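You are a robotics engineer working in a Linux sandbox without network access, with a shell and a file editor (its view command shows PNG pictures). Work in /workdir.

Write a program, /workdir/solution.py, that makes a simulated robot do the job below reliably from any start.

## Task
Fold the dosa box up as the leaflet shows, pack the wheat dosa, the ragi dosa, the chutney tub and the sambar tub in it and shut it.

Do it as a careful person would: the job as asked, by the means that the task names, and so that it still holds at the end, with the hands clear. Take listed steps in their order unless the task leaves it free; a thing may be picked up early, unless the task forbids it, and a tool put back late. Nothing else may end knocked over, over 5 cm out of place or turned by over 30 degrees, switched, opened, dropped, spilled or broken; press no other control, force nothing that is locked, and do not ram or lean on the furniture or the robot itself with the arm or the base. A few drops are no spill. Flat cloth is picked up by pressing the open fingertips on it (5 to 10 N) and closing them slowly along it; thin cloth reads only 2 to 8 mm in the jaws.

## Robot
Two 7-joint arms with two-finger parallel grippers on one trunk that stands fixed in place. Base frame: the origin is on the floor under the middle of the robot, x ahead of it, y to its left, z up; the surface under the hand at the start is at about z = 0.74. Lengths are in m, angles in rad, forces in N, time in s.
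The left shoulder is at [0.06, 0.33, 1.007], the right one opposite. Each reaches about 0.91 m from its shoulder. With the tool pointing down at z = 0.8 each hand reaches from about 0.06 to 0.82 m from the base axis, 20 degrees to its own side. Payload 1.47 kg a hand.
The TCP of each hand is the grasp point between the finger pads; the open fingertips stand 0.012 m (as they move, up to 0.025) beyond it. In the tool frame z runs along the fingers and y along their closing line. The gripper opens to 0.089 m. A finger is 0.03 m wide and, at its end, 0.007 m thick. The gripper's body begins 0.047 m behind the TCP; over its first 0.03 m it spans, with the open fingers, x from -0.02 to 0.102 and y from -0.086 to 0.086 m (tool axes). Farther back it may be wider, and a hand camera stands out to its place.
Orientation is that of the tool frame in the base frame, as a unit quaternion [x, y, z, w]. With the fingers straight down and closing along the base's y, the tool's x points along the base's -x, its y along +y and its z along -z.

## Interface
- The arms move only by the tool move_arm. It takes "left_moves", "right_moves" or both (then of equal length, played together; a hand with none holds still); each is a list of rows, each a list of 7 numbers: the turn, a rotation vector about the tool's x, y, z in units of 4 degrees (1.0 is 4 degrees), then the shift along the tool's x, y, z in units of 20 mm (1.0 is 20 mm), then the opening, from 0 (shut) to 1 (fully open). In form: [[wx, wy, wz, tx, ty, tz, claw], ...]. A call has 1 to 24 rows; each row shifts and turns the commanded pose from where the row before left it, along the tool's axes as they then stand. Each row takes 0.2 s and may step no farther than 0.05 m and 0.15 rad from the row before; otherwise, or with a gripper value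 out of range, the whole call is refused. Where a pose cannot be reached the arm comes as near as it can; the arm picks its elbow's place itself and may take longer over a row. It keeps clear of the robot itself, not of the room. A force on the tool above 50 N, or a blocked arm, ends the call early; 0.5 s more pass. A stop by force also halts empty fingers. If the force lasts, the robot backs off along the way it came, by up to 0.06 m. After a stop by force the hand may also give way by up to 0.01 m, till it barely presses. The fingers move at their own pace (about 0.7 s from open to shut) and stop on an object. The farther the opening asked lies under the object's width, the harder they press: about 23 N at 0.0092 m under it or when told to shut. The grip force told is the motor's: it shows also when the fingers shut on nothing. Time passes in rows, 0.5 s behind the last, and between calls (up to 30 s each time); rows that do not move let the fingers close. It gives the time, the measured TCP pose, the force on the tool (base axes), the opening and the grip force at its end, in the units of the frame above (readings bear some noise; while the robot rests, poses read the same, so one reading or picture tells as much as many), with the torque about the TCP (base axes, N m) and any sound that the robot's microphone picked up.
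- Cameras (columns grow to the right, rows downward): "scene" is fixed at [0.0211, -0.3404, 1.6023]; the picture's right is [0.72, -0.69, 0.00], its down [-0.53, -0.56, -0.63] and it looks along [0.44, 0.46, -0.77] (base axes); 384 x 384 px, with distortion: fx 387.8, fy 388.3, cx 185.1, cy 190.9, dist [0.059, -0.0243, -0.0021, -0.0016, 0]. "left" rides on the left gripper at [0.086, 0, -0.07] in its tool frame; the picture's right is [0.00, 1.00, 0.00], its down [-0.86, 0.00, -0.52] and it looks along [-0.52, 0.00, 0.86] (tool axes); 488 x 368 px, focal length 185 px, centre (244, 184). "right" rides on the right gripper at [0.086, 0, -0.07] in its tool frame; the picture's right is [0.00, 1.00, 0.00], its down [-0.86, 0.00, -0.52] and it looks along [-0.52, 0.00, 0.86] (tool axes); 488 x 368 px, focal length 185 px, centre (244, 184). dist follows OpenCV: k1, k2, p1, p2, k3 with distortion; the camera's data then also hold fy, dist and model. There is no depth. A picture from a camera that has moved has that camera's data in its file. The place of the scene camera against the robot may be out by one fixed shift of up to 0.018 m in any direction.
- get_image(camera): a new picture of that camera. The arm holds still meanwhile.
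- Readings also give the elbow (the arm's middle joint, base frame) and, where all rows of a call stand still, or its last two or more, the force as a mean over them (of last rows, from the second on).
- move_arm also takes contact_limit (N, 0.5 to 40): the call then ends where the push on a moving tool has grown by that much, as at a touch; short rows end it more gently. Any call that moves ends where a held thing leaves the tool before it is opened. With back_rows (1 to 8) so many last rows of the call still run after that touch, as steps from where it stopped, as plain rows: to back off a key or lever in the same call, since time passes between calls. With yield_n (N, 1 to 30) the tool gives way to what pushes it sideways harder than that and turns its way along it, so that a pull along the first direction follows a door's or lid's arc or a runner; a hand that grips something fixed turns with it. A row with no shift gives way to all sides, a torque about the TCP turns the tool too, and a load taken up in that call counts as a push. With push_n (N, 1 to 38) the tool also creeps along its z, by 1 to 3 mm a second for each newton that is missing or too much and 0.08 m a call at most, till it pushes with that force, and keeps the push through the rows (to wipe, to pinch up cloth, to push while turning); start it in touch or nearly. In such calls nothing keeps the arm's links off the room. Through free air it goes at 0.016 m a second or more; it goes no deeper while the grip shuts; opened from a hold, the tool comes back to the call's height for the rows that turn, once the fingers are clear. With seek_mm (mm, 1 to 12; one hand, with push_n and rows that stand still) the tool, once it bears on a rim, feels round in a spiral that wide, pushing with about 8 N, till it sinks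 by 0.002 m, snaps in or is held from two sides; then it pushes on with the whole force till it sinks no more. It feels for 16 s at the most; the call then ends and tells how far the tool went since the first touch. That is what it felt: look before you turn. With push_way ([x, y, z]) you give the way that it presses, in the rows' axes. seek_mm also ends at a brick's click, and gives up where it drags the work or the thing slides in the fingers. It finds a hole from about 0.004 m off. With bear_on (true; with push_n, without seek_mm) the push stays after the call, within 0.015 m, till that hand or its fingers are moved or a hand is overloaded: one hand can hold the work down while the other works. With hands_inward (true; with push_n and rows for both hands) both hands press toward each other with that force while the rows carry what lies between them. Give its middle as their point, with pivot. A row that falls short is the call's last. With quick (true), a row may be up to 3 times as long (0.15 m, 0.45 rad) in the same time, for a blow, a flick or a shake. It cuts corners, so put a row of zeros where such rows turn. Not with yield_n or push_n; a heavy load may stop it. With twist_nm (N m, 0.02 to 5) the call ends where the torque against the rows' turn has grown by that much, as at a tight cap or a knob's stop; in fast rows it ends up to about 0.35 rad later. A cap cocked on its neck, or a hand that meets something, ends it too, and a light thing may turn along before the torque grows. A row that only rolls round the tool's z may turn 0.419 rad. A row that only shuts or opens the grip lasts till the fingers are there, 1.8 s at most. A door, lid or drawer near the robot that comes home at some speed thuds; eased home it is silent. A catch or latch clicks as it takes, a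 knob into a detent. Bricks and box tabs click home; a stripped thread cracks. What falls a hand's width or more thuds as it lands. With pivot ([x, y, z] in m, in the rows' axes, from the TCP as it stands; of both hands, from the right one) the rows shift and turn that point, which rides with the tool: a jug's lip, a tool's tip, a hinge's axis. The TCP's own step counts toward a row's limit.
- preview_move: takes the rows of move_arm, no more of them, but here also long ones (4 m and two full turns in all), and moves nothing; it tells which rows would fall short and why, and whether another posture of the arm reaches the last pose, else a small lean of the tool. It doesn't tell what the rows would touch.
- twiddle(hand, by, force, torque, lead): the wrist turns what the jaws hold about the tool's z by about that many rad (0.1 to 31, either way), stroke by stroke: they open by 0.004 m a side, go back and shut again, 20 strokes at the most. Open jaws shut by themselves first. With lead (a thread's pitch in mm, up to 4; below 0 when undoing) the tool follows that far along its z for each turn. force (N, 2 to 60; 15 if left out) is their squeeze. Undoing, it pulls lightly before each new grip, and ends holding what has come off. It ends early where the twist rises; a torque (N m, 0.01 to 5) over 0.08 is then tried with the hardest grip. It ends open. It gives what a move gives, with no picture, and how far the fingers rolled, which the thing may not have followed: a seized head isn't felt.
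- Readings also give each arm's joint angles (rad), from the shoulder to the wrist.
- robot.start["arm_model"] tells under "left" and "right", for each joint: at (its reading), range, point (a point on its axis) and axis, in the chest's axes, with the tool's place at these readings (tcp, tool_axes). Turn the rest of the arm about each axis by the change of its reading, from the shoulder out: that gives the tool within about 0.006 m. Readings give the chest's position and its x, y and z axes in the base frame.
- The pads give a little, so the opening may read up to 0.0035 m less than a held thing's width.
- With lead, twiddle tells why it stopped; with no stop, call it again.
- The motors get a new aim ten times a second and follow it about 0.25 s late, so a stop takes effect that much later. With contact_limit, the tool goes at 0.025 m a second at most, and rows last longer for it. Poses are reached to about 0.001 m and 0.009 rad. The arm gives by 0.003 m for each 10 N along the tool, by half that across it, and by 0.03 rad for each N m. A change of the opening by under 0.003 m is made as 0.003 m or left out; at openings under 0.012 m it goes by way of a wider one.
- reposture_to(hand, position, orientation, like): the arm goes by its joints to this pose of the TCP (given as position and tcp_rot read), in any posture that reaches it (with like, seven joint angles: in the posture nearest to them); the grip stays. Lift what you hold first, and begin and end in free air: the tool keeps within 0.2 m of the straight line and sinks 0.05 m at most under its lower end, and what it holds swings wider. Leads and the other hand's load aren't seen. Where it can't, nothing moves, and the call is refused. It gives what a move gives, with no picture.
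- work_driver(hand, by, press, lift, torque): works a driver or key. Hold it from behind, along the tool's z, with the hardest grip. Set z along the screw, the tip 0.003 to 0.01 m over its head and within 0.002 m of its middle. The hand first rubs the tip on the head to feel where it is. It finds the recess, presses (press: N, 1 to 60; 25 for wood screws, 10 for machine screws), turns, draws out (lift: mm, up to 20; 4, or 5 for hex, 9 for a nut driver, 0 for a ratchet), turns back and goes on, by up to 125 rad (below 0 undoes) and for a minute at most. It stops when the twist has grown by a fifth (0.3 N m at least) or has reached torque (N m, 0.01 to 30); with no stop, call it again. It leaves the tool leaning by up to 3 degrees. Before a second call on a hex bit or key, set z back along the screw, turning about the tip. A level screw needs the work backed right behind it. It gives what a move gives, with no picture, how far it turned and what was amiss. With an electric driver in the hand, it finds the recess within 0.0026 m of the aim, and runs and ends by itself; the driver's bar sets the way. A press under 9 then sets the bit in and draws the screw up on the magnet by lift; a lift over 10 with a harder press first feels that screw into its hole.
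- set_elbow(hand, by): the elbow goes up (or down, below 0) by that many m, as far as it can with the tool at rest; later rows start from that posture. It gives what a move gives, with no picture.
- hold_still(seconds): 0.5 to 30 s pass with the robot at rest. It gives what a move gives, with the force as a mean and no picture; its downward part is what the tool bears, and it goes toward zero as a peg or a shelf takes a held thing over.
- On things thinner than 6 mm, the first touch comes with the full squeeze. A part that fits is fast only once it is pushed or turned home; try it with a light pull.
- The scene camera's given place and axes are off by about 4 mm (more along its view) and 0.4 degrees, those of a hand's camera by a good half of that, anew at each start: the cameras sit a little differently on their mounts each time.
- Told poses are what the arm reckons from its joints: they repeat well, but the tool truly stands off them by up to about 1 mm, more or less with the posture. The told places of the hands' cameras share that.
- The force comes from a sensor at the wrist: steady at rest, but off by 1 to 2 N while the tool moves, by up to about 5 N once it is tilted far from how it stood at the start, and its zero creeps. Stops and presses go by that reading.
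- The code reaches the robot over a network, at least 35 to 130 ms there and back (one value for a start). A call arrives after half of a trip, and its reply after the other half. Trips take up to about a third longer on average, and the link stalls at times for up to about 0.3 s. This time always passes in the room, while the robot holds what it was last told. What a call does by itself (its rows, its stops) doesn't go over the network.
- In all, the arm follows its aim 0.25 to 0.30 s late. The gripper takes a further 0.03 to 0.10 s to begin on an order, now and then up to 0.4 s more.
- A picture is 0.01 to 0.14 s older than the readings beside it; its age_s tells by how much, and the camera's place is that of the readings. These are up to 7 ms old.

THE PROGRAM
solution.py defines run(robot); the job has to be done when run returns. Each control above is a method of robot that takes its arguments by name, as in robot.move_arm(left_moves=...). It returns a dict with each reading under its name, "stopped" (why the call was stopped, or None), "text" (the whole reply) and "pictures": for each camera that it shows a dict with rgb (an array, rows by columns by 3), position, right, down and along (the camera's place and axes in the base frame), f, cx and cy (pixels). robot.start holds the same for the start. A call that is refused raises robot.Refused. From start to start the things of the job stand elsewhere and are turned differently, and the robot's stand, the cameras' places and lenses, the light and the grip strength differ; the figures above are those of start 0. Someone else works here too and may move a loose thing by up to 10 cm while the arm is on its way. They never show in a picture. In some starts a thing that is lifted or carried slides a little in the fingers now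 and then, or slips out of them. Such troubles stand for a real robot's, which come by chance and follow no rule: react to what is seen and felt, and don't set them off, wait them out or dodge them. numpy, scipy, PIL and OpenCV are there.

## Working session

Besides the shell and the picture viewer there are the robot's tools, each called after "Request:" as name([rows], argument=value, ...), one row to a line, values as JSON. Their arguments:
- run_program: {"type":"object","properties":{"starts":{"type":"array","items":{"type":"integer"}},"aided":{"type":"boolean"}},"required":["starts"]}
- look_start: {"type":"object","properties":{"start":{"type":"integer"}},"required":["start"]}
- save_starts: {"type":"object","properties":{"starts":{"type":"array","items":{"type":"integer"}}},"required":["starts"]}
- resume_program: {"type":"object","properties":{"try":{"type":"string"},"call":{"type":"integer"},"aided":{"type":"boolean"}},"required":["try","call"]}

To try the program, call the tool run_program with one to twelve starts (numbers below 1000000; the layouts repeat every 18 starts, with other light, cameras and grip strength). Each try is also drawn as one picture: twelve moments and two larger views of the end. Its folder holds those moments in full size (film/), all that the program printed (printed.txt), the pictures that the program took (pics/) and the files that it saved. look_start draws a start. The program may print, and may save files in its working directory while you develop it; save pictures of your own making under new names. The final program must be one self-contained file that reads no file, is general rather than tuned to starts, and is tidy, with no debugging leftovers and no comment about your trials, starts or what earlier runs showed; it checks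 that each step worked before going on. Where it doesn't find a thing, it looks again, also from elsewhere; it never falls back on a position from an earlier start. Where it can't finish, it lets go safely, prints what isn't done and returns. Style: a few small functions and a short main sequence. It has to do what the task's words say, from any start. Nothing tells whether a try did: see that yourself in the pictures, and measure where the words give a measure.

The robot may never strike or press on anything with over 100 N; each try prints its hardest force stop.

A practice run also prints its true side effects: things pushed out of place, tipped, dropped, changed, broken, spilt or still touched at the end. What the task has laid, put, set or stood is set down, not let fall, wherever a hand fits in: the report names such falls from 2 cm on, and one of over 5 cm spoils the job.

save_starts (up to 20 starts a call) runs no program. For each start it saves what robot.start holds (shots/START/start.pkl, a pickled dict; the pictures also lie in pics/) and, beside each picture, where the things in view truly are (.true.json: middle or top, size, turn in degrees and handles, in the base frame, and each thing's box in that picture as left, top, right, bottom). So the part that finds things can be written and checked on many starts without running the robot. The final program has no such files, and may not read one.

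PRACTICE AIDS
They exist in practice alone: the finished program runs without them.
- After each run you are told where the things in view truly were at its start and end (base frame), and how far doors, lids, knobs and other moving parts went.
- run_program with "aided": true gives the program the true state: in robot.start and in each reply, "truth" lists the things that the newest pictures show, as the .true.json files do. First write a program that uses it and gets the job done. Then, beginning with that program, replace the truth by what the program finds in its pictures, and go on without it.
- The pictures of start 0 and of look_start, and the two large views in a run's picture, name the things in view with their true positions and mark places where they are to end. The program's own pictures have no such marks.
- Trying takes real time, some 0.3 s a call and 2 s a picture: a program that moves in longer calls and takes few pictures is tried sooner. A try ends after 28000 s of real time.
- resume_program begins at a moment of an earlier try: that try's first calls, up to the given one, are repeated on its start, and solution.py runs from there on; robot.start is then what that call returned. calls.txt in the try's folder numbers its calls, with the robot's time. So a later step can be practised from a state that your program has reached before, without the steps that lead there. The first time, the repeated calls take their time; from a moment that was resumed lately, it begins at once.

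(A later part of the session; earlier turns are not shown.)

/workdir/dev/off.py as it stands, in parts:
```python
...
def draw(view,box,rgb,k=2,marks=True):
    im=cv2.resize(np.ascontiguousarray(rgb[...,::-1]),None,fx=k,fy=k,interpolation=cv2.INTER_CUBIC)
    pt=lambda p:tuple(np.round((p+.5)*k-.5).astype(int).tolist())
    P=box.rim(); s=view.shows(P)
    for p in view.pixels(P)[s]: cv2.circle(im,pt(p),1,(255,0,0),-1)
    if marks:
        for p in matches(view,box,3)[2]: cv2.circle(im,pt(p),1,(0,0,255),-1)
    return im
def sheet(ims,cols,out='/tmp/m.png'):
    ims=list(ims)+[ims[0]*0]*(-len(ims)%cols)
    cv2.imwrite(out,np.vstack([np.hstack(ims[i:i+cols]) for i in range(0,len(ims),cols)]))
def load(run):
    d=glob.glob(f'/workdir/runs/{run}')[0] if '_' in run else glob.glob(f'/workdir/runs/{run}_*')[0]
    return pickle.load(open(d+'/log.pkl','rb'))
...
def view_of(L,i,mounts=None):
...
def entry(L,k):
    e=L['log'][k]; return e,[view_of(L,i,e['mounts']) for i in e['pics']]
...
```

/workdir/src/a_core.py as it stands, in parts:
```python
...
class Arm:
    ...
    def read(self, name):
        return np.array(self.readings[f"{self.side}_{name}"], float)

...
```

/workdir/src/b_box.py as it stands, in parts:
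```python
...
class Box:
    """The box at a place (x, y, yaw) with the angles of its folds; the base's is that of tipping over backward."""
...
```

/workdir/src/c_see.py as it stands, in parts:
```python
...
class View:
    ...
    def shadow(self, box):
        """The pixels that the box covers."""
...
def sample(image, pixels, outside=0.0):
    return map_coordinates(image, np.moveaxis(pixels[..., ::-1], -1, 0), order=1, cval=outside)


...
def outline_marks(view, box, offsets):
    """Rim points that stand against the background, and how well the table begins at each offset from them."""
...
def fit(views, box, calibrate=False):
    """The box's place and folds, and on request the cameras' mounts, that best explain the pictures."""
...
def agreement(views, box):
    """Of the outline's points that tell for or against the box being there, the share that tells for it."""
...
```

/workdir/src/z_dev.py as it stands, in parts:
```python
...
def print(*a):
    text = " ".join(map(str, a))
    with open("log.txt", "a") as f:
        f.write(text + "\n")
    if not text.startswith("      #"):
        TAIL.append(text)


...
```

```bash
cd /workdir && sed -n '/> Roll/,/> Slide/p' runs/053_start12/log.txt | cut -c1-170; echo; sed -n '/> Roll/,/> Slide/p' runs/053_start16/log.txt | cut -c1-170; grep -c "click" runs/053_start*/log.txt
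```

```text
 > Roll : left 90 aid ((0.035, -0.035), 315)  (#159)
      #160 r [ 38.9 -39.6  33.3] [0.3 0.6 0.2] w 0.0 g 17.5 o [ 0. -0.  0.]
      #161 r [ 38.9 -42.   29.4] [-1.6  1.9 30.6] w 0.0 g 15.8 o [ 0. -0.  0.]
      #162 r [ 38.9 -41.9  29.4] [-1.5 -1.2 34. ] w 0.0 g 16.0 o [ 0. -0.  0.]
      #163 r [ 38.8 -42.   29.4] [ 0.   0.1 33.5] w 0.0 g 15.8 o [ 0. -0.  0.]
  #164 t331 track[21] (0.502 0.197 -26.2) err [ 1.1 -1.  -0.2] fw 47/46 ls 88/87 lfe 87/88 lbe 84/84 rs 88/86 rfe 85/85 rbe 89/88
      #165 l [-179.1   -0.5   87.1] [ 0.3 -0.2  0.4] w 0.0 g 17.7 o [ 0.  0. 34.]
      #166 l [-56.3  -0.4  80.5] [ 1.5 -0.1  4.5] w 0.0 g 17.9 o [ 0.  0. 34.]
      #167 l [-73.3  -0.1  37.9] [-3.9 -0.2  7.8] w 31.7 g 4.3 o [ 0.  0. 33.]
      #168 l [-71.3  -0.2  32.9] [-0.9 -0.8  3.5] w 36.0 g 2.8 o [ 0.  0. 33.]
      #169 l [-83.9  -0.7  36.8] [-2.7 -1.1 -4.5] w 10.8 g 14.7 o [ 0. -0. 34.]
      #170 l [-84.   -0.5  37.4] [ 0.6 -0.1  0.2] w 39.6 g 0.1 o [ 0. -0. 33.]
      #171 l [-83.6  -0.1  93.5] [ 0.7 -0.3  0.4] w 39.6 g 0.0 o [ 0. -0. 33.]
      #172 l [-82.1  -0.1  81.3] [ 0.1 -0.3 -0.2] w 0.0 g 17.8 o [ 0. -0. 34.]
      #173 l [-82.3   0.2  77.1] [ 0.4 -0.   0. ] w 0.0 g 18.0 o [ 0.  0. 34.]
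      #174 l [-81.4   0.4  76.5] [-9.2 -2.5 24.1] w 0.0 g 15.8 o [ 1.  1. 33.]
      #175 l [-83.8  -0.3  83.3] [ 0.4 -0.1 -0.1] w 0.0 g 17.7 o [ 0.  0. 33.]
      #176 l [-83.1  50.4  76.8] [-4.2 -0.4 14.3] w 0.0 g 16.0 o [ 0.  0. 33.]
      #177 l [-83.2  50.5  77.3] [0.7 0.4 2.7] w 0.0 g 17.6 o [ 0. -0. 34.]
      #178 l [-82.3  50.4  76.2] [-6.7 -2.4 23.6] w 0.0 g 16.3 o [ 1.  1. 32.]
      #179 l [-84.5  49.3  82.8] [0.4 0.1 0. ] w 0.0 g 18.2 o [ 0.  0. 33.]
      #180 l [-83.2 -50.4  76.7] [-4.3 -0.1 13.2] w 0.0 g 17.9 o [ 1.  0. 33.]
      #181 l [-84.2 -50.9  77.1] [-0.6 -1.3  2.6] w 0.0 g 17.8 o [ 0.  0. 33.]
      #182 l [-83.1 -50.7  76.4] [-10.   -2.1  24.9] w 0.0 g 17.7 o [ 1.  1. 32.]
      #183 l [-84.5 -50.   83.5] [ 0.7 -0.1 -0.1] w 0.0 g 17.8 o [ 0.  0. 33.]
      #184 l [-84.8 -49.7 149.1] [ 0.   0.  -0.2] w 0.0 g 18.0 o [ 1.  0. 33.]
      #185 r [ 38.5 -45.9  61.5] [ 0.6  0.8 -0.2] w 0.0 g 17.9 o [ 1. -0.  0.]
      #186 r [ 38.6 -45.9 159.3] [0.5 0.7 0. ] w 0.0 g 18.1 o [ 1. -1. -0.]
  #188 t372 track[22] (0.499 0.194 -25.9) err [ 0.6 -0.6  0.1] fw 90/90 wt 90/70 iw 90/107 ls 90/88 lfe 90/90 lbe 84/84 rs 90/88 rfe 90/90 rbe 89/88
== 2 fold the back wall, the wings and the flap (#188 t372)
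  #193 t387 survey[23] (0.498 0.194 -26.1) err [-0.4 -0.8 -0.1] fw 90/90 wt 90/70 iw 90/107 ls 90/88 lfe 90/90 lbe 83/84 rs 90/88 rfe 90/90 rbe 89/88
      #196 l [ -0.2 102.1 160. ] [1.1 0.1 0.1] w 34.7 g 0.0 o [0. 0. 0.]
  #197 t402 track[24] (0.498 0.196 -26.3) err [-0.8  0.4 -0.3] fw 90/90 wt 90/70 iw 90/107 ls 90/88 lfe 90/90 lbe 84/84 rs 90/88 rfe 90/90 rbe 87/88
 > Slide [  0.4608   0.3369 -62.1268]: left (1, 0) aid None  (#197)

 > Roll : left -90 aid ((0.035, -0.035), 315)  (#157)
      #158 r [ 39.9 -39.1  32.5] [ 0.4 -0.3  0.4] w 0.0 g 22.2 o [-0. -1.  0.]
      #159 r [ 39.6 -40.6  30.5] [-3.6 -1.9 33.6] w 0.0 g 22.3 o [-0. -1.  0.]
      #160 r [ 39.6 -40.7  30.5] [-1.1  1.3 31.7] w 0.0 g 22.0 o [-0. -1.  0.]
      #161 r [ 39.5 -40.6  30.5] [-0.1 -0.9 33.7] w 0.0 g 22.3 o [-0. -1.  0.]
  #162 t331 track[21] (0.496 0.142 -29.7) err [ 0.2 -0.3  0.3] fw 47/46 ls 86/85 lfe 83/83 lbe 89/87 rs 85/84 rfe 82/82 rbe 85/84
      #163 l [-179.1   -0.1   86.6] [-0.2 -0.6  0.2] w 0.0 g 19.7 o [-0. -1. 34.]
      #164 l [-56.3   0.   79.8] [1.2 0.3 5.7] w 0.0 g 20.4 o [-0. -1. 33.]
      #165 l [-73.1   0.2  37. ] [-4.7 -0.3  7.5] w 30.4 g 5.0 o [ 0. -1. 34.]
      #166 l [-71.2  -0.3  33.2] [-1.4  0.   4.4] w 34.1 g 2.4 o [-0. -1. 34.]
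      #167 l [-83.    0.1  34.6] [ 4.8 -0.2 -8.2] w 10.9 g 9.3 o [-0. -1. 34.]
      #168 l [-83.3  -0.1  34.8] [ 0.2 -0.2  0.4] w 40.0 g 0.0 o [-0. -1. 34.]
      #169 l [-83.1  -0.2  92.4] [ 0.2 -0.1  0.7] w 40.0 g 0.0 o [-0. -1. 34.]
      #170 l [-82.5  -0.1  79.5] [-0.1 -0.4  0.2] w 0.0 g 21.5 o [-0. -1. 34.]
      #171 l [-82.6   0.2  77.3] [-0.7  0.1  0.3] w 0.0 g 21.6 o [-0. -1. 33.]
      #172 l [-80.6   0.3  76.4] [-9.2 -1.4 25.3] w 0.0 g 21.8 o [ 0.  0. 33.]
      #173 l [-85.2  -0.   82.3] [ 0.3 -0.2  0.6] w 0.0 g 21.6 o [ 0. -0. 33.]
      #174 l [-84.1  50.2  76.3] [-4.7 -1.1 14.2] w 0.0 g 21.5 o [ 0. -0. 33.]
      #175 l [-84.7  50.3  76.8] [-1.9  0.5  2.9] w 0.0 g 21.8 o [-0. -1. 34.]
      #176 l [-83.7  50.3  76.1] [-9.5 -1.5 25.5] w 0.0 g 21.5 o [ 0.  0. 33.]
      #177 l [-84.6  49.2  82.1] [-0.2 -0.2  0.1] w 0.0 g 22.4 o [ 0. -1. 34.]
      #178 l [-83.2 -50.8  76.5] [-5.3 -0.5 15.7] w 0.0 g 21.7 o [ 0. -0. 33.]
      #179 l [-83.7 -50.7  76.9] [-1.2  0.8  2.7] w 0.0 g 21.3 o [ 0. -1. 34.]
      #180 l [-82.9 -50.7  76.4] [-9.8 -0.1 25. ] w 0.0 g 22.0 o [ 0. -0. 33.]
      #181 l [-84.5 -49.9  83.2] [ 0.  -0.2  0.1] w 0.0 g 21.6 o [ 0. -1. 33.]
      #182 l [-84.4 -49.3 148.9] [-0.  -0.1  0.5] w 0.0 g 21.9 o [ 0. -1. 33.]
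      #183 r [ 39.7 -45.6  64.8] [ 0.2  0.4 -0.1] w 0.0 g 23.2 o [ 0. -0.  0.]
      #184 r [ 40.2 -45.2 160.4] [0.  0.1 0.1] w 0.0 g 22.8 o [ 0. -0.  0.]
  #186 t370 track[22] (0.493 0.140 -29.5) err [-1.2 -1.   0.5] fw 90/90 wt 90/70 iw 90/107 ls 90/88 lfe 90/90 lbe 87/87 rs 90/88 rfe 90/90 rbe 85/84
== 2 fold the back wall, the wings and the flap (#186 t370)
  #190 t380 survey[23] (0.494 0.140 -29.5) err [-1.1 -0.8  0.5] fw 90/90 wt 90/70 iw 90/107 ls 90/88 lfe 90/90 lbe 87/87 rs 90/88 rfe 90/90 rbe 85/84
      #193 l [ -0.3 101.5 159.9] [ 0.2 -0.3  0.2] w 34.7 g 0.0 o [0. 0. 0.]
  #194 t395 track[24] (0.495 0.140 -29.9) err [0.1 0.5 0.1] fw 90/90 wt 90/70 iw 90/107 ls 90/88 lfe 90/90 lbe 88/87 rs 90 rfe 90/90 rbe 83/84
 > Slide [  0.4411   0.2223 -68.5442]: left (1, 0) aid None  (#194)
runs/053_start0/log.txt:1
runs/053_start1/log.txt:1
runs/053_start10/log.txt:1
runs/053_start11/log.txt:1
runs/053_start12/log.txt:0
runs/053_start14/log.txt:1
runs/053_start15/log.txt:1
runs/053_start16/log.txt:0
runs/053_start2/log.txt:1
runs/053_start4/log.txt:1
runs/053_start8/log.txt:1
runs/053_start9/log.txt:1
```

```bash
cd /workdir && for k in 0 1 2 4 8 9 10 11 14 15; do echo "--- $k"; sed -n '/> Roll/,/^== 2/p' runs/053_start$k/log.txt | grep -v " r \[" | sed -n '5,16p' | cut -c1-75 | sed 's/^ *//' | grep -v track; done
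```

```text
--- 0
#163 l [-72.8   0.4  38.3] [-3.9 -0.1  7.9] w 31.3 g 3.7 o [ 0.  1. 3
#164 l [-70.7  -0.2  33.9] [-1.2 -1.   4.8] w 35.3 g 2.5 o [ 0.  1. 3
#165 l [-81.5  -0.8  35.6] [ 5.  -1.4 -8.7] w 14.3 g 11.6 o [-1. -1. 
#166 l [-80.9  -0.3  32.3] [-0.9 -0.4 -0.1] w 16.7 g 0.1 o [-1. -0. 3
#167 l [-85.1  -1.3  34.7] [  9.3  -2.6 -11.4] w 9.6 g 22.7 o [-2. -1
#168 l [-85.6  -1.5  32.1] [-0.3 -0.1  0. ] w 40.3 g 0.0 o [-1. -0. 3
#169 l [-83.5  -0.8  93.7] [-0.3 -0.4  0.2] w 40.3 g 0.1 o [-2. -1. 3
#170 l [-84.   -0.   80.4] [-0.7 -0.3  0.1] w 0.0 g 17.3 o [-1. -1. 3
#171 heard: click, click
#171 l [-83.4  -0.5  75.9] [-0.8 -0.1  0.8] w 0.0 g 16.8 o [-1. -1. 3
#172 l [-81.5  -0.   74.4] [-10.5  -2.8  25.9] w 0.0 g 16.3 o [-1.  0
#173 l [-83.1   0.  149.1] [-0.4 -0.1  0.2] w 0.0 g 17.2 o [-1. -0. 3
--- 1
#180 l [55.5  1.8 29.7] [ 0.   1.8 34.2] w 0.0 g 21.9 o [0. 0. 0.]
#181 l [55.5  1.9 29.7] [ 1.   0.9 33.7] w 0.0 g 22.1 o [ 0.  0. -0.]
#193 heard: click, click
#196 l [57.1  4.5 69.3] [ 0.3 -0.1 -0.3] w 0.0 g 23.0 o [0. 0. 0.]
#197 l [ 57.1   4.7 159.2] [-0.4  0.3 -0.1] w 0.0 g 22.6 o [ 0.  0. -
== 2 fold the back wall, the wings and the flap (#199 t388)
--- 2
#162 l [-72.9   0.   37.7] [-3.3  0.1  8.1] w 30.4 g 4.9 o [ 0. -1. 3
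#163 l [-71.9  -0.5  29.6] [ 3.7 -0.5 -0.1] w 35.1 g 5.4 o [ 0. -1. 3
#164 l [-83.9  -1.1  34.3] [ 3.3 -1.2 -9.8] w 9.6 g 8.8 o [-0. -1. 34
#165 l [-84.4  -1.8  31.8] [ 0.  -0.4  0.3] w 40.0 g 0.1 o [-0.  1. 3
#166 l [-84.4  -0.8  93.9] [-0.  -0.6  0.7] w 40.0 g 0.1 o [-0.  1. 3
#167 l [-83.5  -0.2  80.5] [ 0.2 -0.1  0. ] w 0.0 g 22.7 o [-0.  0. 3
#168 heard: click, click
#168 l [-83.4  -0.   75.6] [ 0.  -0.9  0.8] w 0.0 g 22.8 o [-1.  1. 3
#169 l [-82.3   0.1  74.2] [-7.3 -4.1 24.4] w 0.0 g 21.8 o [-0.  1. 3
#170 l [-83.1   0.  149.6] [ 0.5 -0.1 -0.1] w 0.0 g 22.6 o [-0.  1. 3
== 2 fold the back wall, the wings and the flap (#174 t342)
--- 4
#163 l [-72.9   0.4  39.6] [-6.  -0.2  9.7] w 27.9 g 5.5 o [ 1.  2. 3
#164 l [-72.1   0.1  35.1] [-2.5 -0.1  6.9] w 30.4 g 3.3 o [ 1.  1. 3
#165 l [-82.3  -0.8  35.3] [ 6.1 -0.7 -9.2] w 11.2 g 8.5 o [-1. -1. 3
#166 l [-81.8   0.5  32.4] [ 0.1 -0.5 -0.4] w 13.7 g 0.2 o [-1. -1. 3
#167 l [-85.1  -1.   34.5] [  9.9  -2.3 -12.2] w 9.6 g 28.2 o [-2. -2
#168 l [-85.8  -1.4  32.4] [ 0.2  0.  -0.3] w 40.4 g 0.0 o [-2. -0. 3
#169 l [-82.6   0.1  93.6] [-0.  -0.4 -0.3] w 40.4 g 0.0 o [-2. -1. 3
#170 l [-82.    0.5  81.2] [ 0.3 -0.2  0.1] w 0.0 g 21.1 o [-2. -0. 3
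#171 heard: click, click
#171 l [-82.   -0.3  76. ] [-0.4 -0.2  0.2] w 0.0 g 20.4 o [-2. -0. 3
#172 l [-80.6  -0.2  74. ] [-9.4 -4.4 24.8] w 0.0 g 20.4 o [-1.  1. 3
#173 l [-82.3   0.8 148.3] [ 0.2 -0.1 -0.6] w 0.0 g 21.0 o [-2. -1. 3
--- 8
#163 l [-73.3   0.2  38.8] [-5.8  1.8  8.4] w 31.9 g 5.5 o [ 0.  1. 3
#164 l [-71.    0.4  33.9] [-2.3  0.7  4.1] w 36.9 g 4.3 o [ 0.  1. 3
#165 l [-81.7  -0.8  36. ] [ 4.   0.5 -8.8] w 16.7 g 14.8 o [-0. -3. 
#166 l [-80.1  -0.3  33.6] [-2.8  1.1  3.5] w 20.8 g 3.1 o [-0. -2. 3
#167 l [-86.2  -1.3  35.6] [  8.4   0.8 -11.4] w 9.6 g 13.8 o [-1. -3
#168 l [-86.7  -1.8  34.4] [ 0.2  0.6 -0.2] w 39.7 g 0.0 o [-1. -1. 3
#169 l [-83.5  -0.7  93. ] [ 0.2  0.5 -0.3] w 39.7 g 0.3 o [-1. -2. 3
#170 l [-83.   -0.4  81.3] [ 0.1  0.3 -0.4] w 0.0 g 16.9 o [-1. -2. 3
#171 heard: click, click
#171 l [-81.7  -0.7  76.2] [0.1 0.6 0.6] w 0.0 g 16.9 o [-1. -1. 33.]
#172 l [-80.4  -0.8  74.6] [-7.3 -5.  25.7] w 0.0 g 17.5 o [-0. -0. 3
#173 l [-82.8  -1.  148.5] [ 0.1  0.7 -0.7] w 0.0 g 17.0 o [-1. -1. 3
--- 9
#165 l [-72.9  -0.3  38.2] [-4.6  0.3  8.3] w 31.4 g 4.8 o [ 0.  0. 3
#166 l [-70.6  -0.6  34.3] [-3.4  0.4  6.6] w 35.6 g 3.3 o [ 0. -0. 3
#167 l [-82.5  -0.8  36.1] [ 0.7 -0.6 -8.3] w 12.5 g 7.2 o [-0. -1. 3
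#168 l [-80.8  -0.7  31.5] [-0.6 -0.7  0.7] w 15.5 g 0.2 o [-0. -0. 3
#169 l [-84.9  -1.5  34. ] [  8.9  -1.4 -11.7] w 9.6 g 28.1 o [-2. -2
#170 l [-85.6  -1.9  31.6] [ 0.1 -0.   0.3] w 39.9 g 0.1 o [-1. -1. 3
#171 l [-83.2   0.   93.5] [0.1 0.  0.3] w 40.3 g 0.0 o [-1. -1. 33.]
#172 l [-82.7  -0.3  80.4] [ 0.1 -0.2  0.4] w 0.0 g 20.9 o [-1. -1. 3
#173 heard: click, click
#173 l [-82.   -0.5  75.9] [-0.4  0.1  0.9] w 0.0 g 20.9 o [-1. -1. 3
#174 l [-80.9  -0.4  74.2] [-8.  -3.  24.9] w 0.0 g 21.4 o [-0. -0. 3
#175 l [-82.8  -0.5 148.9] [-0.   0.2 -0.1] w 0.0 g 21.0 o [-1. -1. 3
--- 10
#164 stopped in row 24 (left hand): the held thing left the tool; the co
#164 l [-73.2   0.4  38.5] [-2.5 -1.1  0. ] w 28.9 g 4.3 o [ 1.  0. 3
#165 l [-73.3   0.3  38.5] [-4.8 -0.3  8.1] w 28.9 g 5.0 o [ 1.  0. 3
#166 l [-71.8   0.4  35.2] [-1.7 -0.2  5.8] w 32.6 g 2.4 o [ 1.  0. 3
#167 l [-80.4   0.7  38.5] [ 5.4  0.8 -4.9] w 14.8 g 16.8 o [ 0. -0. 
#168 l [-79.8  -0.   32.1] [-1.   0.3  0.4] w 17.0 g 0.0 o [ 0. -0. 3
#169 l [-83.9  -0.1  36.7] [10.4  0.6 -9.7] w 9.6 g 17.0 o [-1. -1. 3
#170 l [-84.5  -0.7  34.8] [-1.  -0.2  0.2] w 39.6 g 0.1 o [-1. -0. 3
#171 l [-83.8   0.1  93.5] [-1.   0.   0.4] w 39.6 g 0.1 o [-1. -0. 3
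#172 l [-82.    0.2  80.7] [-1.1 -0.2  0.3] w 0.0 g 22.5 o [-0.  0. 3
#173 heard: click, click
#173 l [-82.7   0.1  75.8] [-0.9 -0.8  1. ] w 0.0 g 22.7 o [-1. -0. 3
--- 11
#162 l [-72.7  -0.4  38.7] [-3.8 -0.5  6.5] w 31.5 g 4.0 o [-0.  1. 3
#163 l [-71.1  -0.4  34.2] [-3.3  0.2  4.7] w 34.4 g 3.3 o [-0.  1. 3
#164 l [-82.   -1.1  36. ] [ 3.2 -0.1 -8.9] w 14.1 g 15.7 o [-1. -0. 
#165 l [-81.2  -0.6  32.5] [-0.5 -0.6 -0.5] w 16.0 g 0.0 o [-1. -0. 3
#166 l [-85.8  -1.5  34.8] [  9.   -2.4 -12.1] w 9.7 g 20.6 o [-3. -2
#167 l [-86.2  -2.   32.7] [-0.3 -0.6 -0.1] w 40.5 g 0.0 o [-2. -0. 3
#168 l [-83.4  -0.4  94.1] [-0.3 -0.6 -0.5] w 40.5 g 0.1 o [-2. -0. 3
#169 l [-83.1  -0.9  81.1] [-0.3 -0.6 -0.5] w 0.0 g 15.7 o [-2. -0. 3
#170 heard: click, click
#170 l [-83.2  -0.5  75.6] [-0.8 -0.8  0.3] w 0.0 g 15.7 o [-2.  0. 3
#171 l [-81.5  -0.5  74. ] [-9.6 -4.2 25.5] w 0.0 g 15.2 o [-1.  1. 3
#172 l [-82.4  -0.2 147.7] [-0.3 -0.5 -0.2] w 0.0 g 15.1 o [-2. -0. 3
--- 14
#167 stopped in row 24 (left hand): the held thing left the tool; the co
#167 l [-73.4  -0.3  39. ] [-0.5  0.2 -0.5] w 30.9 g 4.4 o [ 0.  1. 3
#168 l [-73.5  -0.3  38.3] [-3.8 -0.3  7.3] w 30.9 g 4.6 o [ 1.  1. 3
#169 l [-71.7  -0.2  34.3] [-2.1  0.8  5.3] w 34.4 g 2.9 o [ 1.  1. 3
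#170 l [-83.8  -0.2  36.6] [-2.5 -0.3 -5.3] w 9.2 g 4.8 o [ 0.  1. 34
#171 stopped in row 1 (right hand): the force on the tool passed its lim
#171 l [-83.1  -0.1  35.8] [-0.1 -0.  -0.3] w 39.9 g 0.0 o [-1. -1.  
Trying again: the left hand was held up: stopped in row 1 (right hand): the
#172 l [-84.4   0.2 159.5] [-0.2 -0.  -0.6] w 39.9 g 0.2 o [-0. -0.  
#177 l [-194.    93.1  339.7] [ 0.  -0.1 -0.5] w 0.0 g 21.7 o [-1.  1
#179 t358 survey[22] (0.493 0.022 -28.9) err [-0.8 -1.3  0.1] fw 90/90 wt
--- 15
#164 l [-73.    0.1  38.3] [-4.2  0.3  7.3] w 30.8 g 4.1 o [ 0.  0. 3
#165 l [-71.3  -0.3  34.2] [-1.   0.4  4.8] w 34.4 g 2.8 o [ 0.  0. 3
#166 l [-80.9  -0.3  38.1] [ 4.6  0.3 -4.5] w 14.8 g 15.4 o [-0. -0. 
#167 l [-81.1   0.1  32.3] [0.5 0.1 0.2] w 16.7 g 0.1 o [-0. -0. 34.]
#168 l [-84.   -0.3  37.4] [11.6  0.4 -8.8] w 9.5 g 22.0 o [-1. -1. 3
#169 l [-84.7  -0.5  35.1] [ 0.1 -0.   0. ] w 40.3 g 0.0 o [-1. -0. 3
#170 l [-84.2   0.1  94.5] [ 0.7 -0.   0.3] w 40.3 g 0.0 o [-1. -1. 3
#171 l [-83.6  -0.1  82.1] [ 0.1 -0.2  0.3] w 0.0 g 20.3 o [-1. -0. 3
#172 heard: click, click
#172 l [-83.5  -0.6  76.7] [0.2 0.  0.5] w 0.0 g 20.6 o [-1. -1. 34.]
#173 l [-82.   -0.5  75.2] [-9.9 -2.6 25.5] w 0.0 g 22.1 o [-0.  0. 3
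#174 l [-83.3   0.1 148.3] [0.6 0.  0.2] w 0.0 g 20.2 o [-1. -0. 34.]
```

```bash
cd /workdir && sed -n '/> Roll/,/^== 2/p' runs/053_start14/log.txt | cut -c1-260 | sed 's/^ *//'; sed -n 165,175p runs/053_start14/calls.txt | cut -c1-200
```

```text
> Roll : left 90 aid ((0.05, 0), 0)  (#159)
#160 r [56.6  0.3 32.4] [ 0.2  0.7 -1.2] w 0.0 g 22.4 o [-0.  0. -0.]
#161 r [55.4 -1.1 29.8] [-4.7 -3.6 34.5] w 0.0 g 21.9 o [-1.  0. -0.]
#162 r [55.4 -1.2 29.7] [-1.1  0.1 32.5] w 0.0 g 21.6 o [-0.  0. -0.]
#163 r [55.3 -1.3 29.7] [ 0.3  0.9 33. ] w 0.0 g 22.0 o [-0.  1. -0.]
#164 t324 track[21] (0.496 0.026 -28.5) err [1.1 4.3 0.5] fw 47/45 ls 90/84 lfe 86/82 lbe 86/86 rs 80/86 rfe 82/84 rbe 87/84
#165 l [-179.2   -0.1   86.4] [-0.5  0.1  0.1] w 0.0 g 21.7 o [-0.  1. 34.]
#166 l [-56.9  -0.   81. ] [0.9 0.8 5.1] w 0.0 g 21.8 o [ 0.  1. 33.]
#167 stopped in row 24 (left hand): the held thing left the tool; the commanded pose is now the measured one
#167 l [-73.4  -0.3  39. ] [-0.5  0.2 -0.5] w 30.9 g 4.4 o [ 0.  1. 33.]
#168 l [-73.5  -0.3  38.3] [-3.8 -0.3  7.3] w 30.9 g 4.6 o [ 1.  1. 33.]
#169 l [-71.7  -0.2  34.3] [-2.1  0.8  5.3] w 34.4 g 2.9 o [ 1.  1. 33.]
#170 l [-83.8  -0.2  36.6] [-2.5 -0.3 -5.3] w 9.2 g 4.8 o [ 0.  1. 34.]
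#171 stopped in row 1 (right hand): the force on the tool passed its limit at 50 N (the readings are from after the stop); the commanded pose is now the measured one
#171 l [-83.1  -0.1  35.8] [-0.1 -0.  -0.3] w 39.9 g 0.0 o [-1. -1.  2.]
Trying again: the left hand was held up: stopped in row 1 (right hand): the force on the tool passed its limit at 50 N (the readings are from after the stop); the commanded pose is now the measured one
#172 l [-84.4   0.2 159.5] [-0.2 -0.  -0.6] w 39.9 g 0.2 o [-0. -0.  1.]
#173 r [61.1  2.7 90.4] [-0.4  0.3 -1.7] w 0.0 g 22.5 o [-0.  0.  0.]
#174 r [ 61.1   3.3 160.4] [-0.4  0.8 -1.3] w 0.0 g 22.5 o [-0.  0. -0.]
#177 l [-194.    93.1  339.7] [ 0.  -0.1 -0.5] w 0.0 g 21.7 o [-1.  1. -1.]
#179 t358 survey[22] (0.493 0.022 -28.9) err [-0.8 -1.3  0.1] fw 90/90 wt 90/79 iw 90/100 ls 90/90 lfe 86/90 lbe 86/86 rs 91/90 rfe 86/90 rbe 87/84
#182 t372 track[23] (0.494 0.022 -28.9) err [ 0.8 -0.6  0.1] fw 90/90 wt 90/79 iw 90/100 ls 90/90 lfe 86/90 lbe 86/86 rs 91/90 rfe 86 rbe 84/84
> Roll : left 90 aid ((0.05, 0), 0)  (#182)
#183 r [56.5  0.  32.8] [-0.2  0.5 -1. ] w 0.0 g 23.1 o [-0. -0.  0.]
#184 r [56.1 -1.2 30. ] [-4.5 -3.6 35.5] w 0.0 g 21.8 o [-0. -0.  0.]
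#185 r [55.9 -1.3 29.9] [-0.8 -0.1 33.1] w 0.0 g 22.2 o [-0.  0.  0.]
#186 r [55.9 -1.5 29.9] [ 1.   1.7 31.9] w 0.0 g 21.8 o [-0.  0.  0.]
#187 t378 track[24] (0.494 0.022 -29.2) err [ 0.6 -0.7 -0.2] fw 90/90 wt 90/80 iw 90/99 ls 90/90 lfe 85/90 lbe 86/86 rs 90/90 rfe 86 rbe 84/84
#188 l [-91.9   1.4  92.9] [-0.4 -0.   0. ] w 69.9 g 0.1 o [ 1.  2. 32.]
#189 l [-91.8   0.5  54.6] [-0.3  0.1  0.3] w 69.9 g 0.1 o [ 1.  2. 32.]
#190 heard: click, click
#190 l [-75.4   0.4  74.1] [-0.1 -0.2  0. ] w 29.6 g 0.0 o [ 1.  1. 32.]
#191 l [-73.9   0.9  35. ] [-2.   0.6  1.1] w 30.0 g 0.7 o [ 1.  1. 32.]
#192 l [-72.5   1.   32.1] [0.  0.1 0.2] w 33.2 g 0.0 o [ 1.  1. 32.]
#193 l [-84.    0.2  38.7] [-3.8  0.8  1.4] w 9.7 g 4.1 o [ 1.  1. 32.]
#194 l [-82.5   0.7  39.2] [-0.5  0.2  0. ] w 39.7 g 0.2 o [ 1.  1. 32.]
#195 l [-83.7   1.   94.1] [-0.1 -0.   0. ] w 39.7 g 0.1 o [ 1.  1. 32.]
#196 l [-82.6   0.4  81.5] [ 0.  -0.1  0.4] w 0.0 g 23.1 o [ 1.  1. 32.]
#197 l [-82.1   0.6  75.9] [-0.1  0.2 -0.1] w 0.0 g 22.8 o [ 1.  1. 32.]
#198 l [-80.6   0.3  74.2] [-9.3  1.3 25.2] w 0.0 g 22.4 o [ 2.  2. 31.]
#199 l [-82.7   1.9 146.1] [-0.1 -0.   0. ] w 0.0 g 22.6 o [ 1.  1. 32.]
#200 r [56.4 -4.1 65. ] [-0.1  0.5 -1.8] w 0.0 g 22.2 o [-0.  0.  0.]
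#201 r [ 56.2  -4.1 159.7] [-0.2  0.4 -1.6] w 0.0 g 22.6 o [-0.  0.  0.]
#203 t407 track[25] (0.492 0.021 -28.8) err [ 0.1 -0.4  0.2] fw 90/89 wt 90/92 iw 90/88 ls 90/90 lfe 90/90 lbe 85/86 rs 90/90 rfe 90 rbe 84/84
== 2 fold the back wall, the wings and the flap (#203 t407)
165 325.5 s move_arm
166 330.6 s move_arm
167 336.7 s move_arm
168 337.7 s move_arm
169 338.6 s move_arm
170 341.1 s move_arm
171 342.4 s move_arm
172 343.8 s move_arm
173 345.5 s move_arm
174 346.6 s move_arm
175 352.4 s reposture_to
```

```bash
cd /workdir && grep -v "^      #" runs/053_start10/log.txt | sed -n '/^== 2/,$p' | cut -c1-200; for k in 8 11; do grep -v "^      #" runs/053_start$k/log.txt | grep -B3 -A5 '!!' | cut -c1-200; done
```

```text
== 2 fold the back wall, the wings and the flap (#179 t365)
  #183 t374 survey[23] (0.482 0.103 -34.8) err [-1.5 -1.1  0.2] fw 90/89 wt 90/92 iw 90/87 ls 90/90 lfe 90/90 lbe 80/80 rs 90/90 rfe 90/90 rbe 82/83
  #187 t391 track[24] (0.481 0.101 -34.9) err [-1.3 -3.7  0.1] fw 90/89 wt 90/92 iw 90/87 ls 90/90 lfe 90/90 lbe 81/80 rs 90/90 rfe 90/90 rbe 83/83
 > Slide [  0.3771   0.2755 -67.7525]: right (-1, 0) aid None  (#187)
  #193 t402 track[25] (0.373 0.273 -67.3) err [-0.7 -3.6  0.7] fw 90/89 wt 90/92 iw 90/87 ls 90/90 lfe 90/90 lbe 81/80 rs 90/90 rfe 90/90 rbe 84/83
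  #199 t413 track[26] (0.377 0.274 -67.6) err [0.3 0.2 0.4] fw 90/89 wt 90/92 iw 90/87 ls 90/90 lfe 90/90 lbe 82/80 rs 90/90 rfe 90/90 rbe 84
 > Tip : left (1, 0) aid None  (#199)
  #210 t431 track[27] (0.378 0.272 -67.8)  TIP 33 fw 90/89 wt 90/88 iw 90/91 bw 33/33 ls 90/90 lfe 90/90 lbe 84/85 rs 90/89 rfe 90/90 rbe 83/84
  #216 t441 track[28] (0.378 0.271 -67.6) err [ 0.  -0.1  0.2] TIP 33/33 fw 90 wt 90/88 iw 90 bw 33/33 ls 90/90 lfe 90 lbe 85/85 rs 90/89 rfe 90 rbe 83/84
 > Crease left wing: left (True, 0) aid ((0.2, -0.045), 270)  (#216)
  #220 t446 track[29] (0.378 0.271 -67.6) err [ 0.2 -0.5  0.2] TIP 33/32 fw 90 wt 90 iw 90 bw 33/32 ls 90/90 lfe 90 lbe 85/85 rs 90/89 rfe 90/90 rbe 83/84
  #235 t476 track[30] (0.377 0.271 -67.6) err [0.1 0.  0.2] TIP 33/32 fw 90 wt 90/88 iw 90 bw 33/32 ls 90/90 lfe 90 lbe 85/85 lw 90/90 rs 90/89 rfe 90 rbe 84/84
  #242 t488 track[31] (0.377 0.269 -67.9) err [ 1.8 -1.1 -0.2] TIP 31/32 fw 90 wt 90/88 iw 90 bw 31/32 ls 90/90 lfe 90 lbe 85/85 lw 90/90 rs 90/89 rfe 90 rbe 84/84
 > Crease right wing: right (False, 0) aid ((0.2275, 0.045), 90)  (#242)
  #248 t495 track[32] (0.377 0.270 -68.1) err [ 1.7 -0.8 -0.4] TIP 31/32 fw 90 wt 90/88 iw 90 bw 31/32 ls 90/90 lfe 90 lbe 85/84 lw 90/90 rs 90/89 rfe 90 rbe 83/84
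  #263 t524 track[33] (0.377 0.270 -67.6) err [ 1.  -0.3  0.1] TIP 31/31 fw 90 wt 90/88 iw 90 bw 31/32 ls 90/90 lfe 90 lbe 84/84 lw 90/90 rs 90/89 rfe 90 rbe 83/84 rw 86/88
   !! track the box is not where it was
  #269 t536 track[34] (0.377 0.270 -67.6) err [ 1.  -0.3  0.1] TIP 31/31 fw 90 wt 90/88 iw 90 bw 31/32 ls 90/90 lfe 90/90 lbe 84/84 lw 90/90 rs 90 rfe 90 rbe 83/84 rw 86/88
Trying again: the box is not where it was
  #277 t559 survey[35] (0.377 0.271 -67.9) err [ 0.3 -0.5 -0.1] TIP 31/31 fw 90/89 wt 90/88 iw 90/91 bw 31/32 f 1/0 ls 90/90 lfe 90/90 lbe 82/84 lw 90/90 rs 90/89 rfe 90/90 rbe 80/84 rw 88/88
   !! track the box is not where it was
  #282 t570 track[36] (0.377 0.271 -67.9) err [ 0.3 -0.5 -0.1] TIP 31/31 fw 90 wt 90/88 iw 90 bw 31/32 f 1/0 ls 90/90 lfe 90/90 lbe 82/84 lw 90/90 rs 90 rfe 90 rbe 80/84 rw 88/88
Trying again: the box is not where it was
  #290 t592 survey[37] (0.377 0.271 -67.9) err [ 0.4 -0.7 -0.1] TIP 30/31 fw 90/89 wt 90/88 iw 90/91 bw 30/32 f 0/0 ls 90/90 lfe 90/90 lbe 81/84 lw 90/90 rs 90/89 rfe 90/90 rbe 80/84 rw 89/88
   !! track the box is not where it was
  #295 t603 track[38] (0.377 0.271 -67.9) err [ 0.4 -0.7 -0.1] TIP 30/31 fw 90 wt 90/88 iw 90 bw 30/32 f 0/0 ls 90/90 lfe 90/90 lbe 81/84 lw 90/90 rs 90 rfe 90 rbe 80/84 rw 89/88
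Trying again: the box is not where it was
  #303 t626 survey[39] (0.377 0.271 -67.9) err [ 0.7 -0.5 -0.1] TIP 30/31 fw 90/89 wt 90/88 iw 90/91 bw 30/32 f 1/0 ls 90/90 lfe 90/90 lbe 80/84 lw 90/90 rs 90/89 rfe 90/90 rbe 80/84 rw 88/88
   !! track the box is not where it was
  #308 t638 track[40] (0.377 0.271 -67.9) err [ 0.7 -0.5 -0.1] TIP 30/31 fw 90 wt 90/88 iw 90 bw 30/32 f 1/0 ls 90/90 lfe 90/90 lbe 80/84 lw 90/90 rs 90 rfe 90 rbe 80/84 rw 88/88
Trying again: the box is not where it was
  #316 t661 survey[41] (0.377 0.271 -67.9) err [ 0.2 -0.6 -0.1] TIP 30/31 fw 90/89 wt 90/88 iw 90/91 bw 30/32 f 1/0 ls 90/90 lfe 90/90 lbe 81/84 lw 90/90 rs 90/89 rfe 90/90 rbe 80/84 rw 88/88
STOPPED: the card does not stay as it is folded
  #192 t403 track[25] (0.470 0.314 -63.9) err [-0.3 -1.5  0.1] fw 90/89 wt 90/90 iw 90/89 ls 90/89 lfe 90/90 lbe 83/83 rs 90/90 rfe 90/90 rbe 85/86
  #194 t406 track[26] (0.471 0.314 -63.7) err [-0.2 -0.3  0.3] fw 90/89 wt 90/90 iw 90/89 ls 90/89 lfe 90/90 lbe 83/83 rs 90/90 rfe 90 rbe 86/86
 > Tip : left (-1, 0) aid None  (#194)
   !! track the box is not where it was
  #205 t424 track[27] (0.471 0.314 -63.7) err [-3.4  0.2  0.3] TIP 32 fw 90/89 wt 90/90 iw 90/89 bw 32/32 ls 90 lfe 90 lbe 83/84 rs 90/90 rfe 90/90 rbe 86/85
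Trying again: the box is not where it was
  #211 t434 survey[28] (0.473 0.310 -64.0) err [0.9 0.7 0. ] TIP 0 fw 90/89 wt 90/90 iw 90/89 bw 31/32 ls 90 lfe 90 lbe 83 rs 90/90 rfe 90 rbe 86/85
  #215 t444 track[29] (0.472 0.312 -63.9) err [-0.5  0.6  0.1] TIP 0 fw 90/89 wt 90/90 iw 90/89 bw 32/32 ls 90/89 lfe 90/90 lbe 82/84 rs 90/90 rfe 90 rbe 85/85
 > Tip : left (-1, 0) aid None  (#215)
  #193 t410 track[26] (0.443 0.344 -59.6) err [-0.2 -0.5  0.4] fw 90/89 wt 90/92 iw 90/88 ls 90/90 lfe 90/90 lbe 86/85 rs 90/90 rfe 90/90 rbe 83/82
 > Tip : left (1, 0) aid None  (#193)
  #204 t428 track[27] (0.444 0.343 -59.4) err [-1.4 -0.  -0.4] TIP 0 fw 90/89 wt 90/92 iw 90/88 bw 6/33 ls 90/90 lfe 90/90 lbe 86/85 rs 90 rfe 90 rbe 83/84
   !! track the box is not where it was
  #206 t431 track[28] (0.444 0.343 -59.4) err [-1.4 -0.  -0.4] TIP 0 fw 90/89 wt 90/92 iw 90/88 bw 6/33 ls 90/90 lfe 90/90 lbe 86/85 rs 90/89 rfe 90/90 rbe 83
Trying again: the box is not where it was
  #211 t439 survey[29] (0.444 0.342 -59.4) err [-0.6 -0.3 -0.4] TIP 0 fw 90 wt 90/92 iw 90 bw 33/33 ls 90 lfe 90 lbe 84/85 rs 90/89 rfe 90/90 rbe 82/84
  #215 t450 track[30] (0.444 0.342 -59.3) err [-0.4 -0.6 -0.3] TIP 0 fw 90/89 wt 90/92 iw 90/88 bw 33/33 ls 90/90 lfe 90/90 lbe 85/85 rs 90/89 rfe 90/90 rbe 83
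 > Tip : left (1, 0) aid None  (#215)
```

```bash
cd /workdir && cat > /tmp/t.py <<'E'
exec(open('/workdir/dev/off.py').read())
ims=[]
for run,k in (('053_start10',34),('053_start10',38),('053_start8',27),('053_start11',27)):
    L=load(run); e,vs=entry(L,k); b=Box(*e['prior'])
    for v in vs[:1]:
        f=fit([v],b); print(run,k,len(vs),agreement([v],b),agreement([v],f),f.place-b.place)
        ims.append(draw(v,b,v.rgb,k=2))
sheet(ims,2)
E
python /tmp/t.py
```

```text
053_start10 34 1 0.0 0.0 [-0.00007332 -0.00002502 -0.06402492]
053_start10 38 1 0.0 0.0 [-0.00029779  0.00218607 -0.08822804]
053_start8 27 1 0.38848920863309355 0.4788732394366197 [-0.00068626  0.00118704 -0.41674598]
053_start11 27 1 0.40707964601769914 0.4126984126984127 [-0.00263893  0.00167967  0.91162843]
```

View /tmp/m.png

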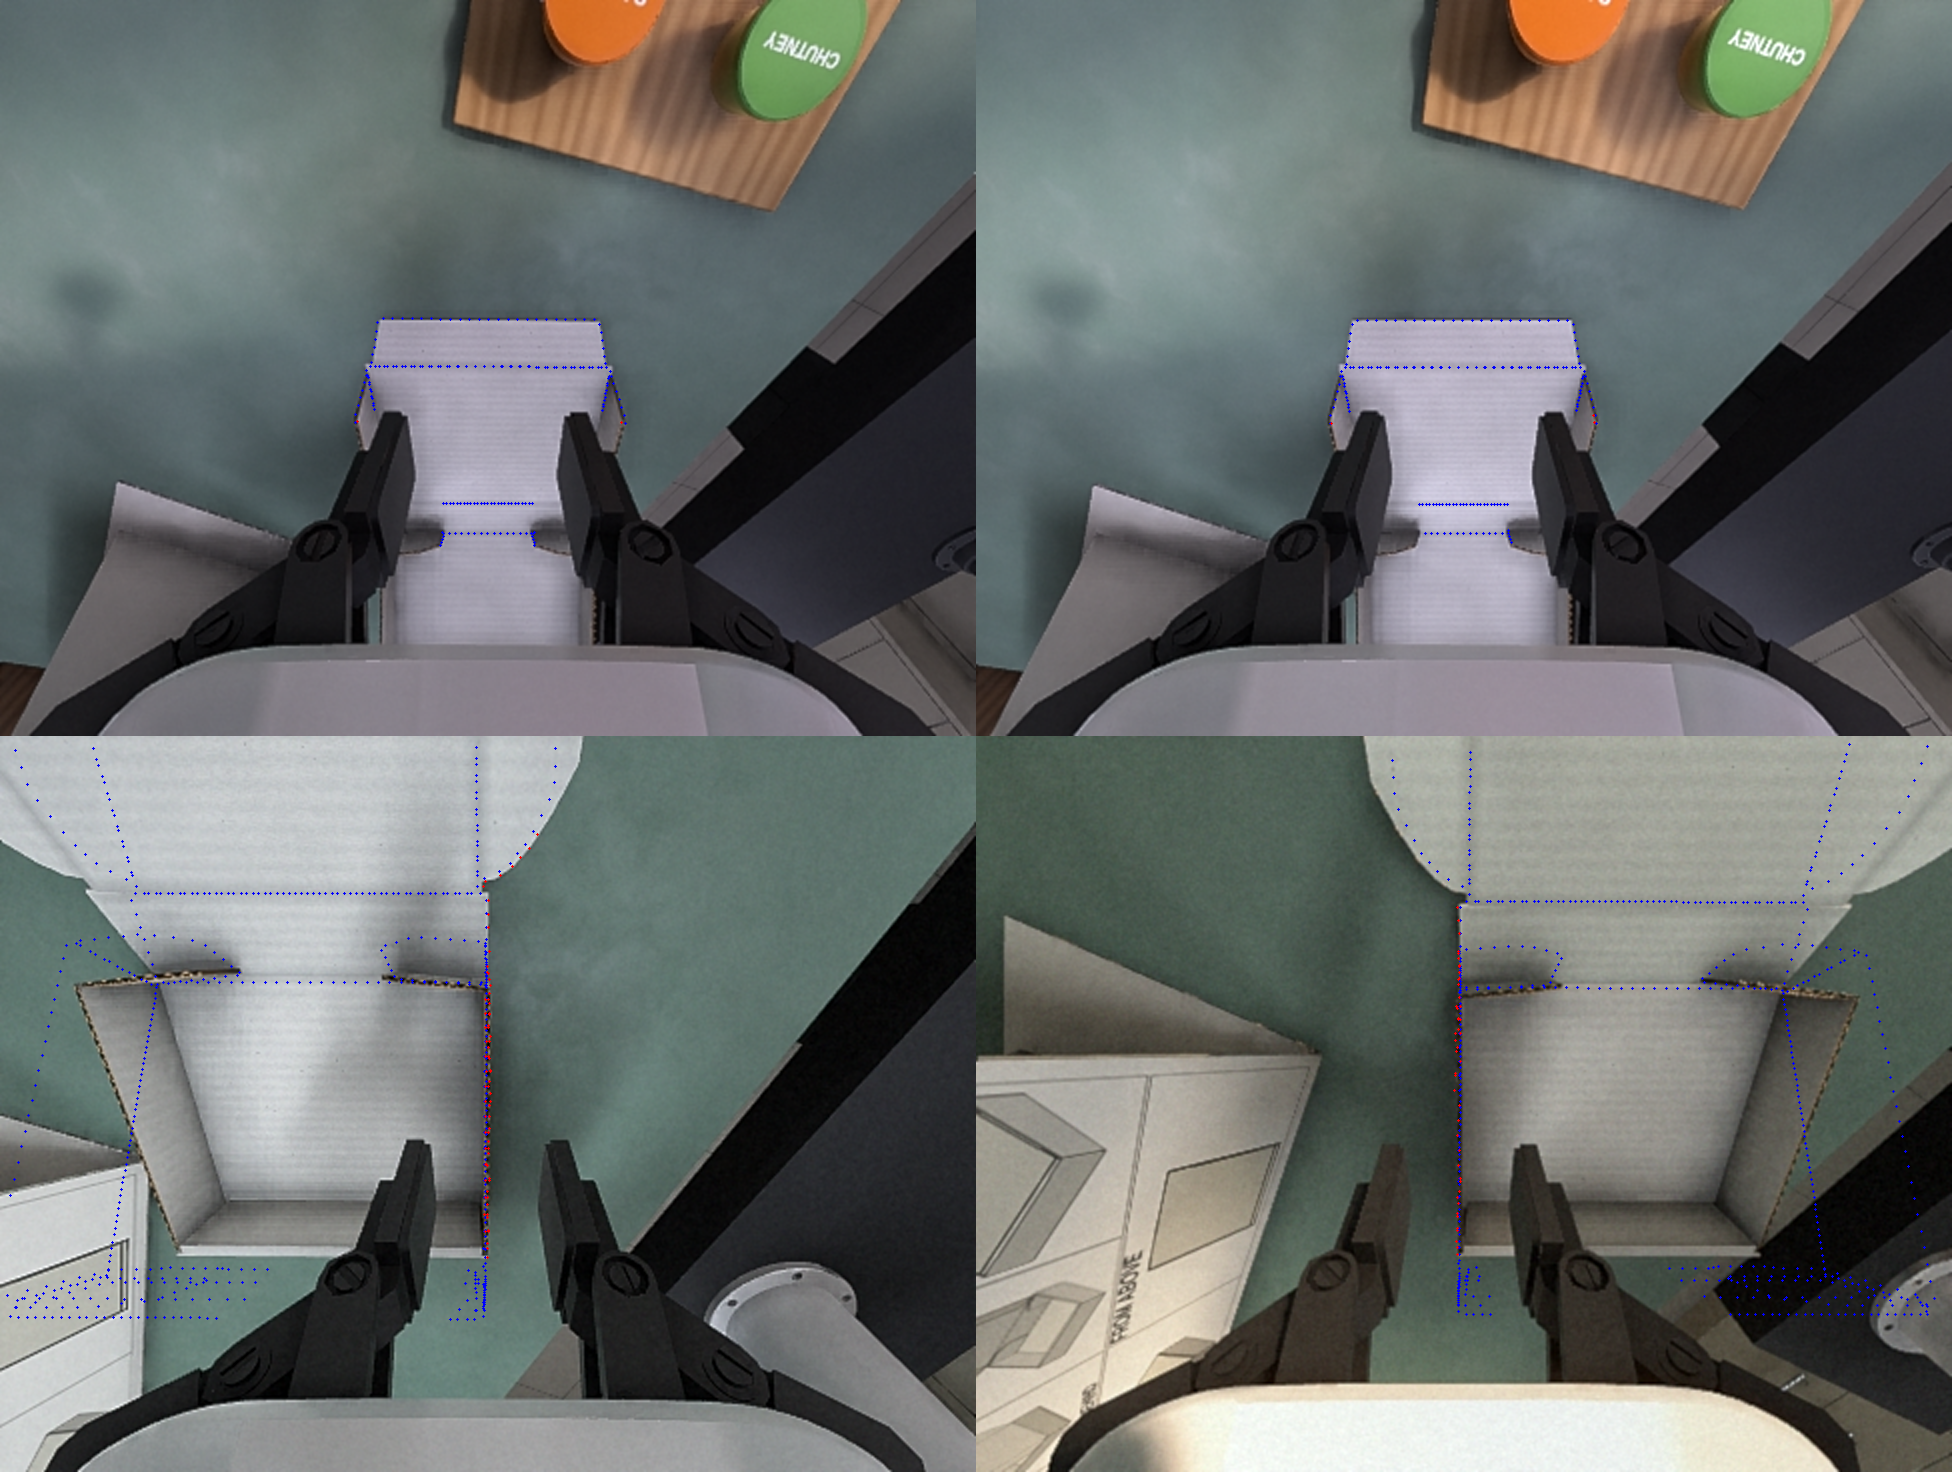

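```bash
cd /workdir && cat > /tmp/t.py <<'E'
exec(open('/workdir/dev/off.py').read())
from multiprocessing import Pool
def one(run):
    L=load(run); rows=[]
    for k,e in enumerate(L['log']):
        if e['tag'] not in('track','survey') or k%2: continue
        b=Box(*e['post'])
        for i in e['pics'][:2]:
            v=view_of(L,i,e['mounts'])
            px,ac=outline_marks(v,b,np.zeros(1))[2:4]
            solid=sample(v.shadow(b),px-6*ac)>0
            px,ac=px[solid],ac[solid]
            if len(px)<15: continue
            T=cv2.blur(v.tint,(3,3)); o,n=sample(T,px+3.5*ac),sample(T,px-3.5*ac)
            rows.append((k,v.arm.side=='left',np.median(o),np.percentile(o,25),np.median(n),np.percentile(n,80),agreement([v],b)))
    r=np.array(rows); w=r[np.argmin(r[:,2])]
    return '%s out med %.3f min %.3f | in med %.3f max %.3f p80max %.3f| worst %s | agr<.65: %d/%d'%(run,np.median(r[:,2]),r[:,2].min(),np.median(r[:,4]),r[:,4].max(),r[:,5].max(),w.round(3),(r[:,6]<.65).sum(),len(r))
for s in Pool(2).map(one,['053_start%d'%k for k in (0,1,2,4,8,9,10,11,14,15)],1): print(s)
L=load('053_start10'); e,vs=entry(L,34); v=vs[0]
cv2.imwrite('/tmp/m.png',np.hstack([cv2.applyColorMap(np.clip((cv2.blur(v.tint,(3,3))+.1)/.4*255,0,255).astype(np.uint8),cv2.COLORMAP_JET),cv2.applyColorMap(np.clip((cv2.blur(v.warmth,(3,3))+.5)/1*255,0,255).astype(np.uint8),cv2.COLORMAP_JET)]))
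print(v.arm.white, v.rgb[170,244],v.rgb[150,244],v.rgb[100,100])
E
OMP_NUM_THREADS=1 python /tmp/t.py
```

```text
053_start0 out med 0.229 min 0.190 | in med -0.004 max 0.075 p80max 0.127| worst [10.     0.     0.19   0.155  0.01   0.038  0.91 ] | agr<.65: 0/33
053_start1 out med 0.209 min 0.062 | in med -0.008 max 0.010 p80max 0.118| worst [14.     0.     0.062  0.005  0.01   0.029  0.741] | agr<.65: 0/38
053_start2 out med 0.218 min 0.170 | in med -0.000 max 0.125 p80max 0.135| worst [70.     1.     0.17   0.006 -0.005  0.024  0.89 ] | agr<.65: 1/32
053_start4 out med 0.233 min 0.206 | in med 0.001 max 0.113 p80max 0.136| worst [18.     1.     0.206  0.189 -0.007  0.002  0.912] | agr<.65: 1/32
053_start8 out med 0.221 min 0.192 | in med 0.006 max 0.032 p80max 0.116| worst [44.     1.     0.192  0.05   0.007  0.032  0.956] | agr<.65: 0/35
053_start9 out med 0.216 min 0.183 | in med 0.001 max 0.086 p80max 0.118| worst [36.     0.     0.183  0.155 -0.     0.007  0.931] | agr<.65: 0/33
053_start10 out med 0.127 min 0.072 | in med -0.090 max 0.025 p80max 0.103| worst [10.     0.     0.072  0.04  -0.097 -0.081  0.619] | agr<.65: 8/27
053_start11 out med 0.209 min 0.181 | in med -0.018 max 0.094 p80max 0.130| worst [38.     0.     0.181  0.173 -0.046 -0.04   0.911] | agr<.65: 1/34
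053_start14 out med 0.219 min 0.180 | in med -0.002 max 0.052 p80max 0.100| worst [ 6.     1.     0.18   0.167 -0.014  0.008  0.962] | agr<.65: 0/34
053_start15 out med 0.223 min 0.197 | in med -0.004 max 0.090 p80max 0.122| worst [10.     0.     0.197  0.157 -0.017  0.013  0.947] | agr<.65: 0/35
[122.01363313 123.42228699 123.79661544] [169 163 180] [83 93 97] [128 144 143]
```

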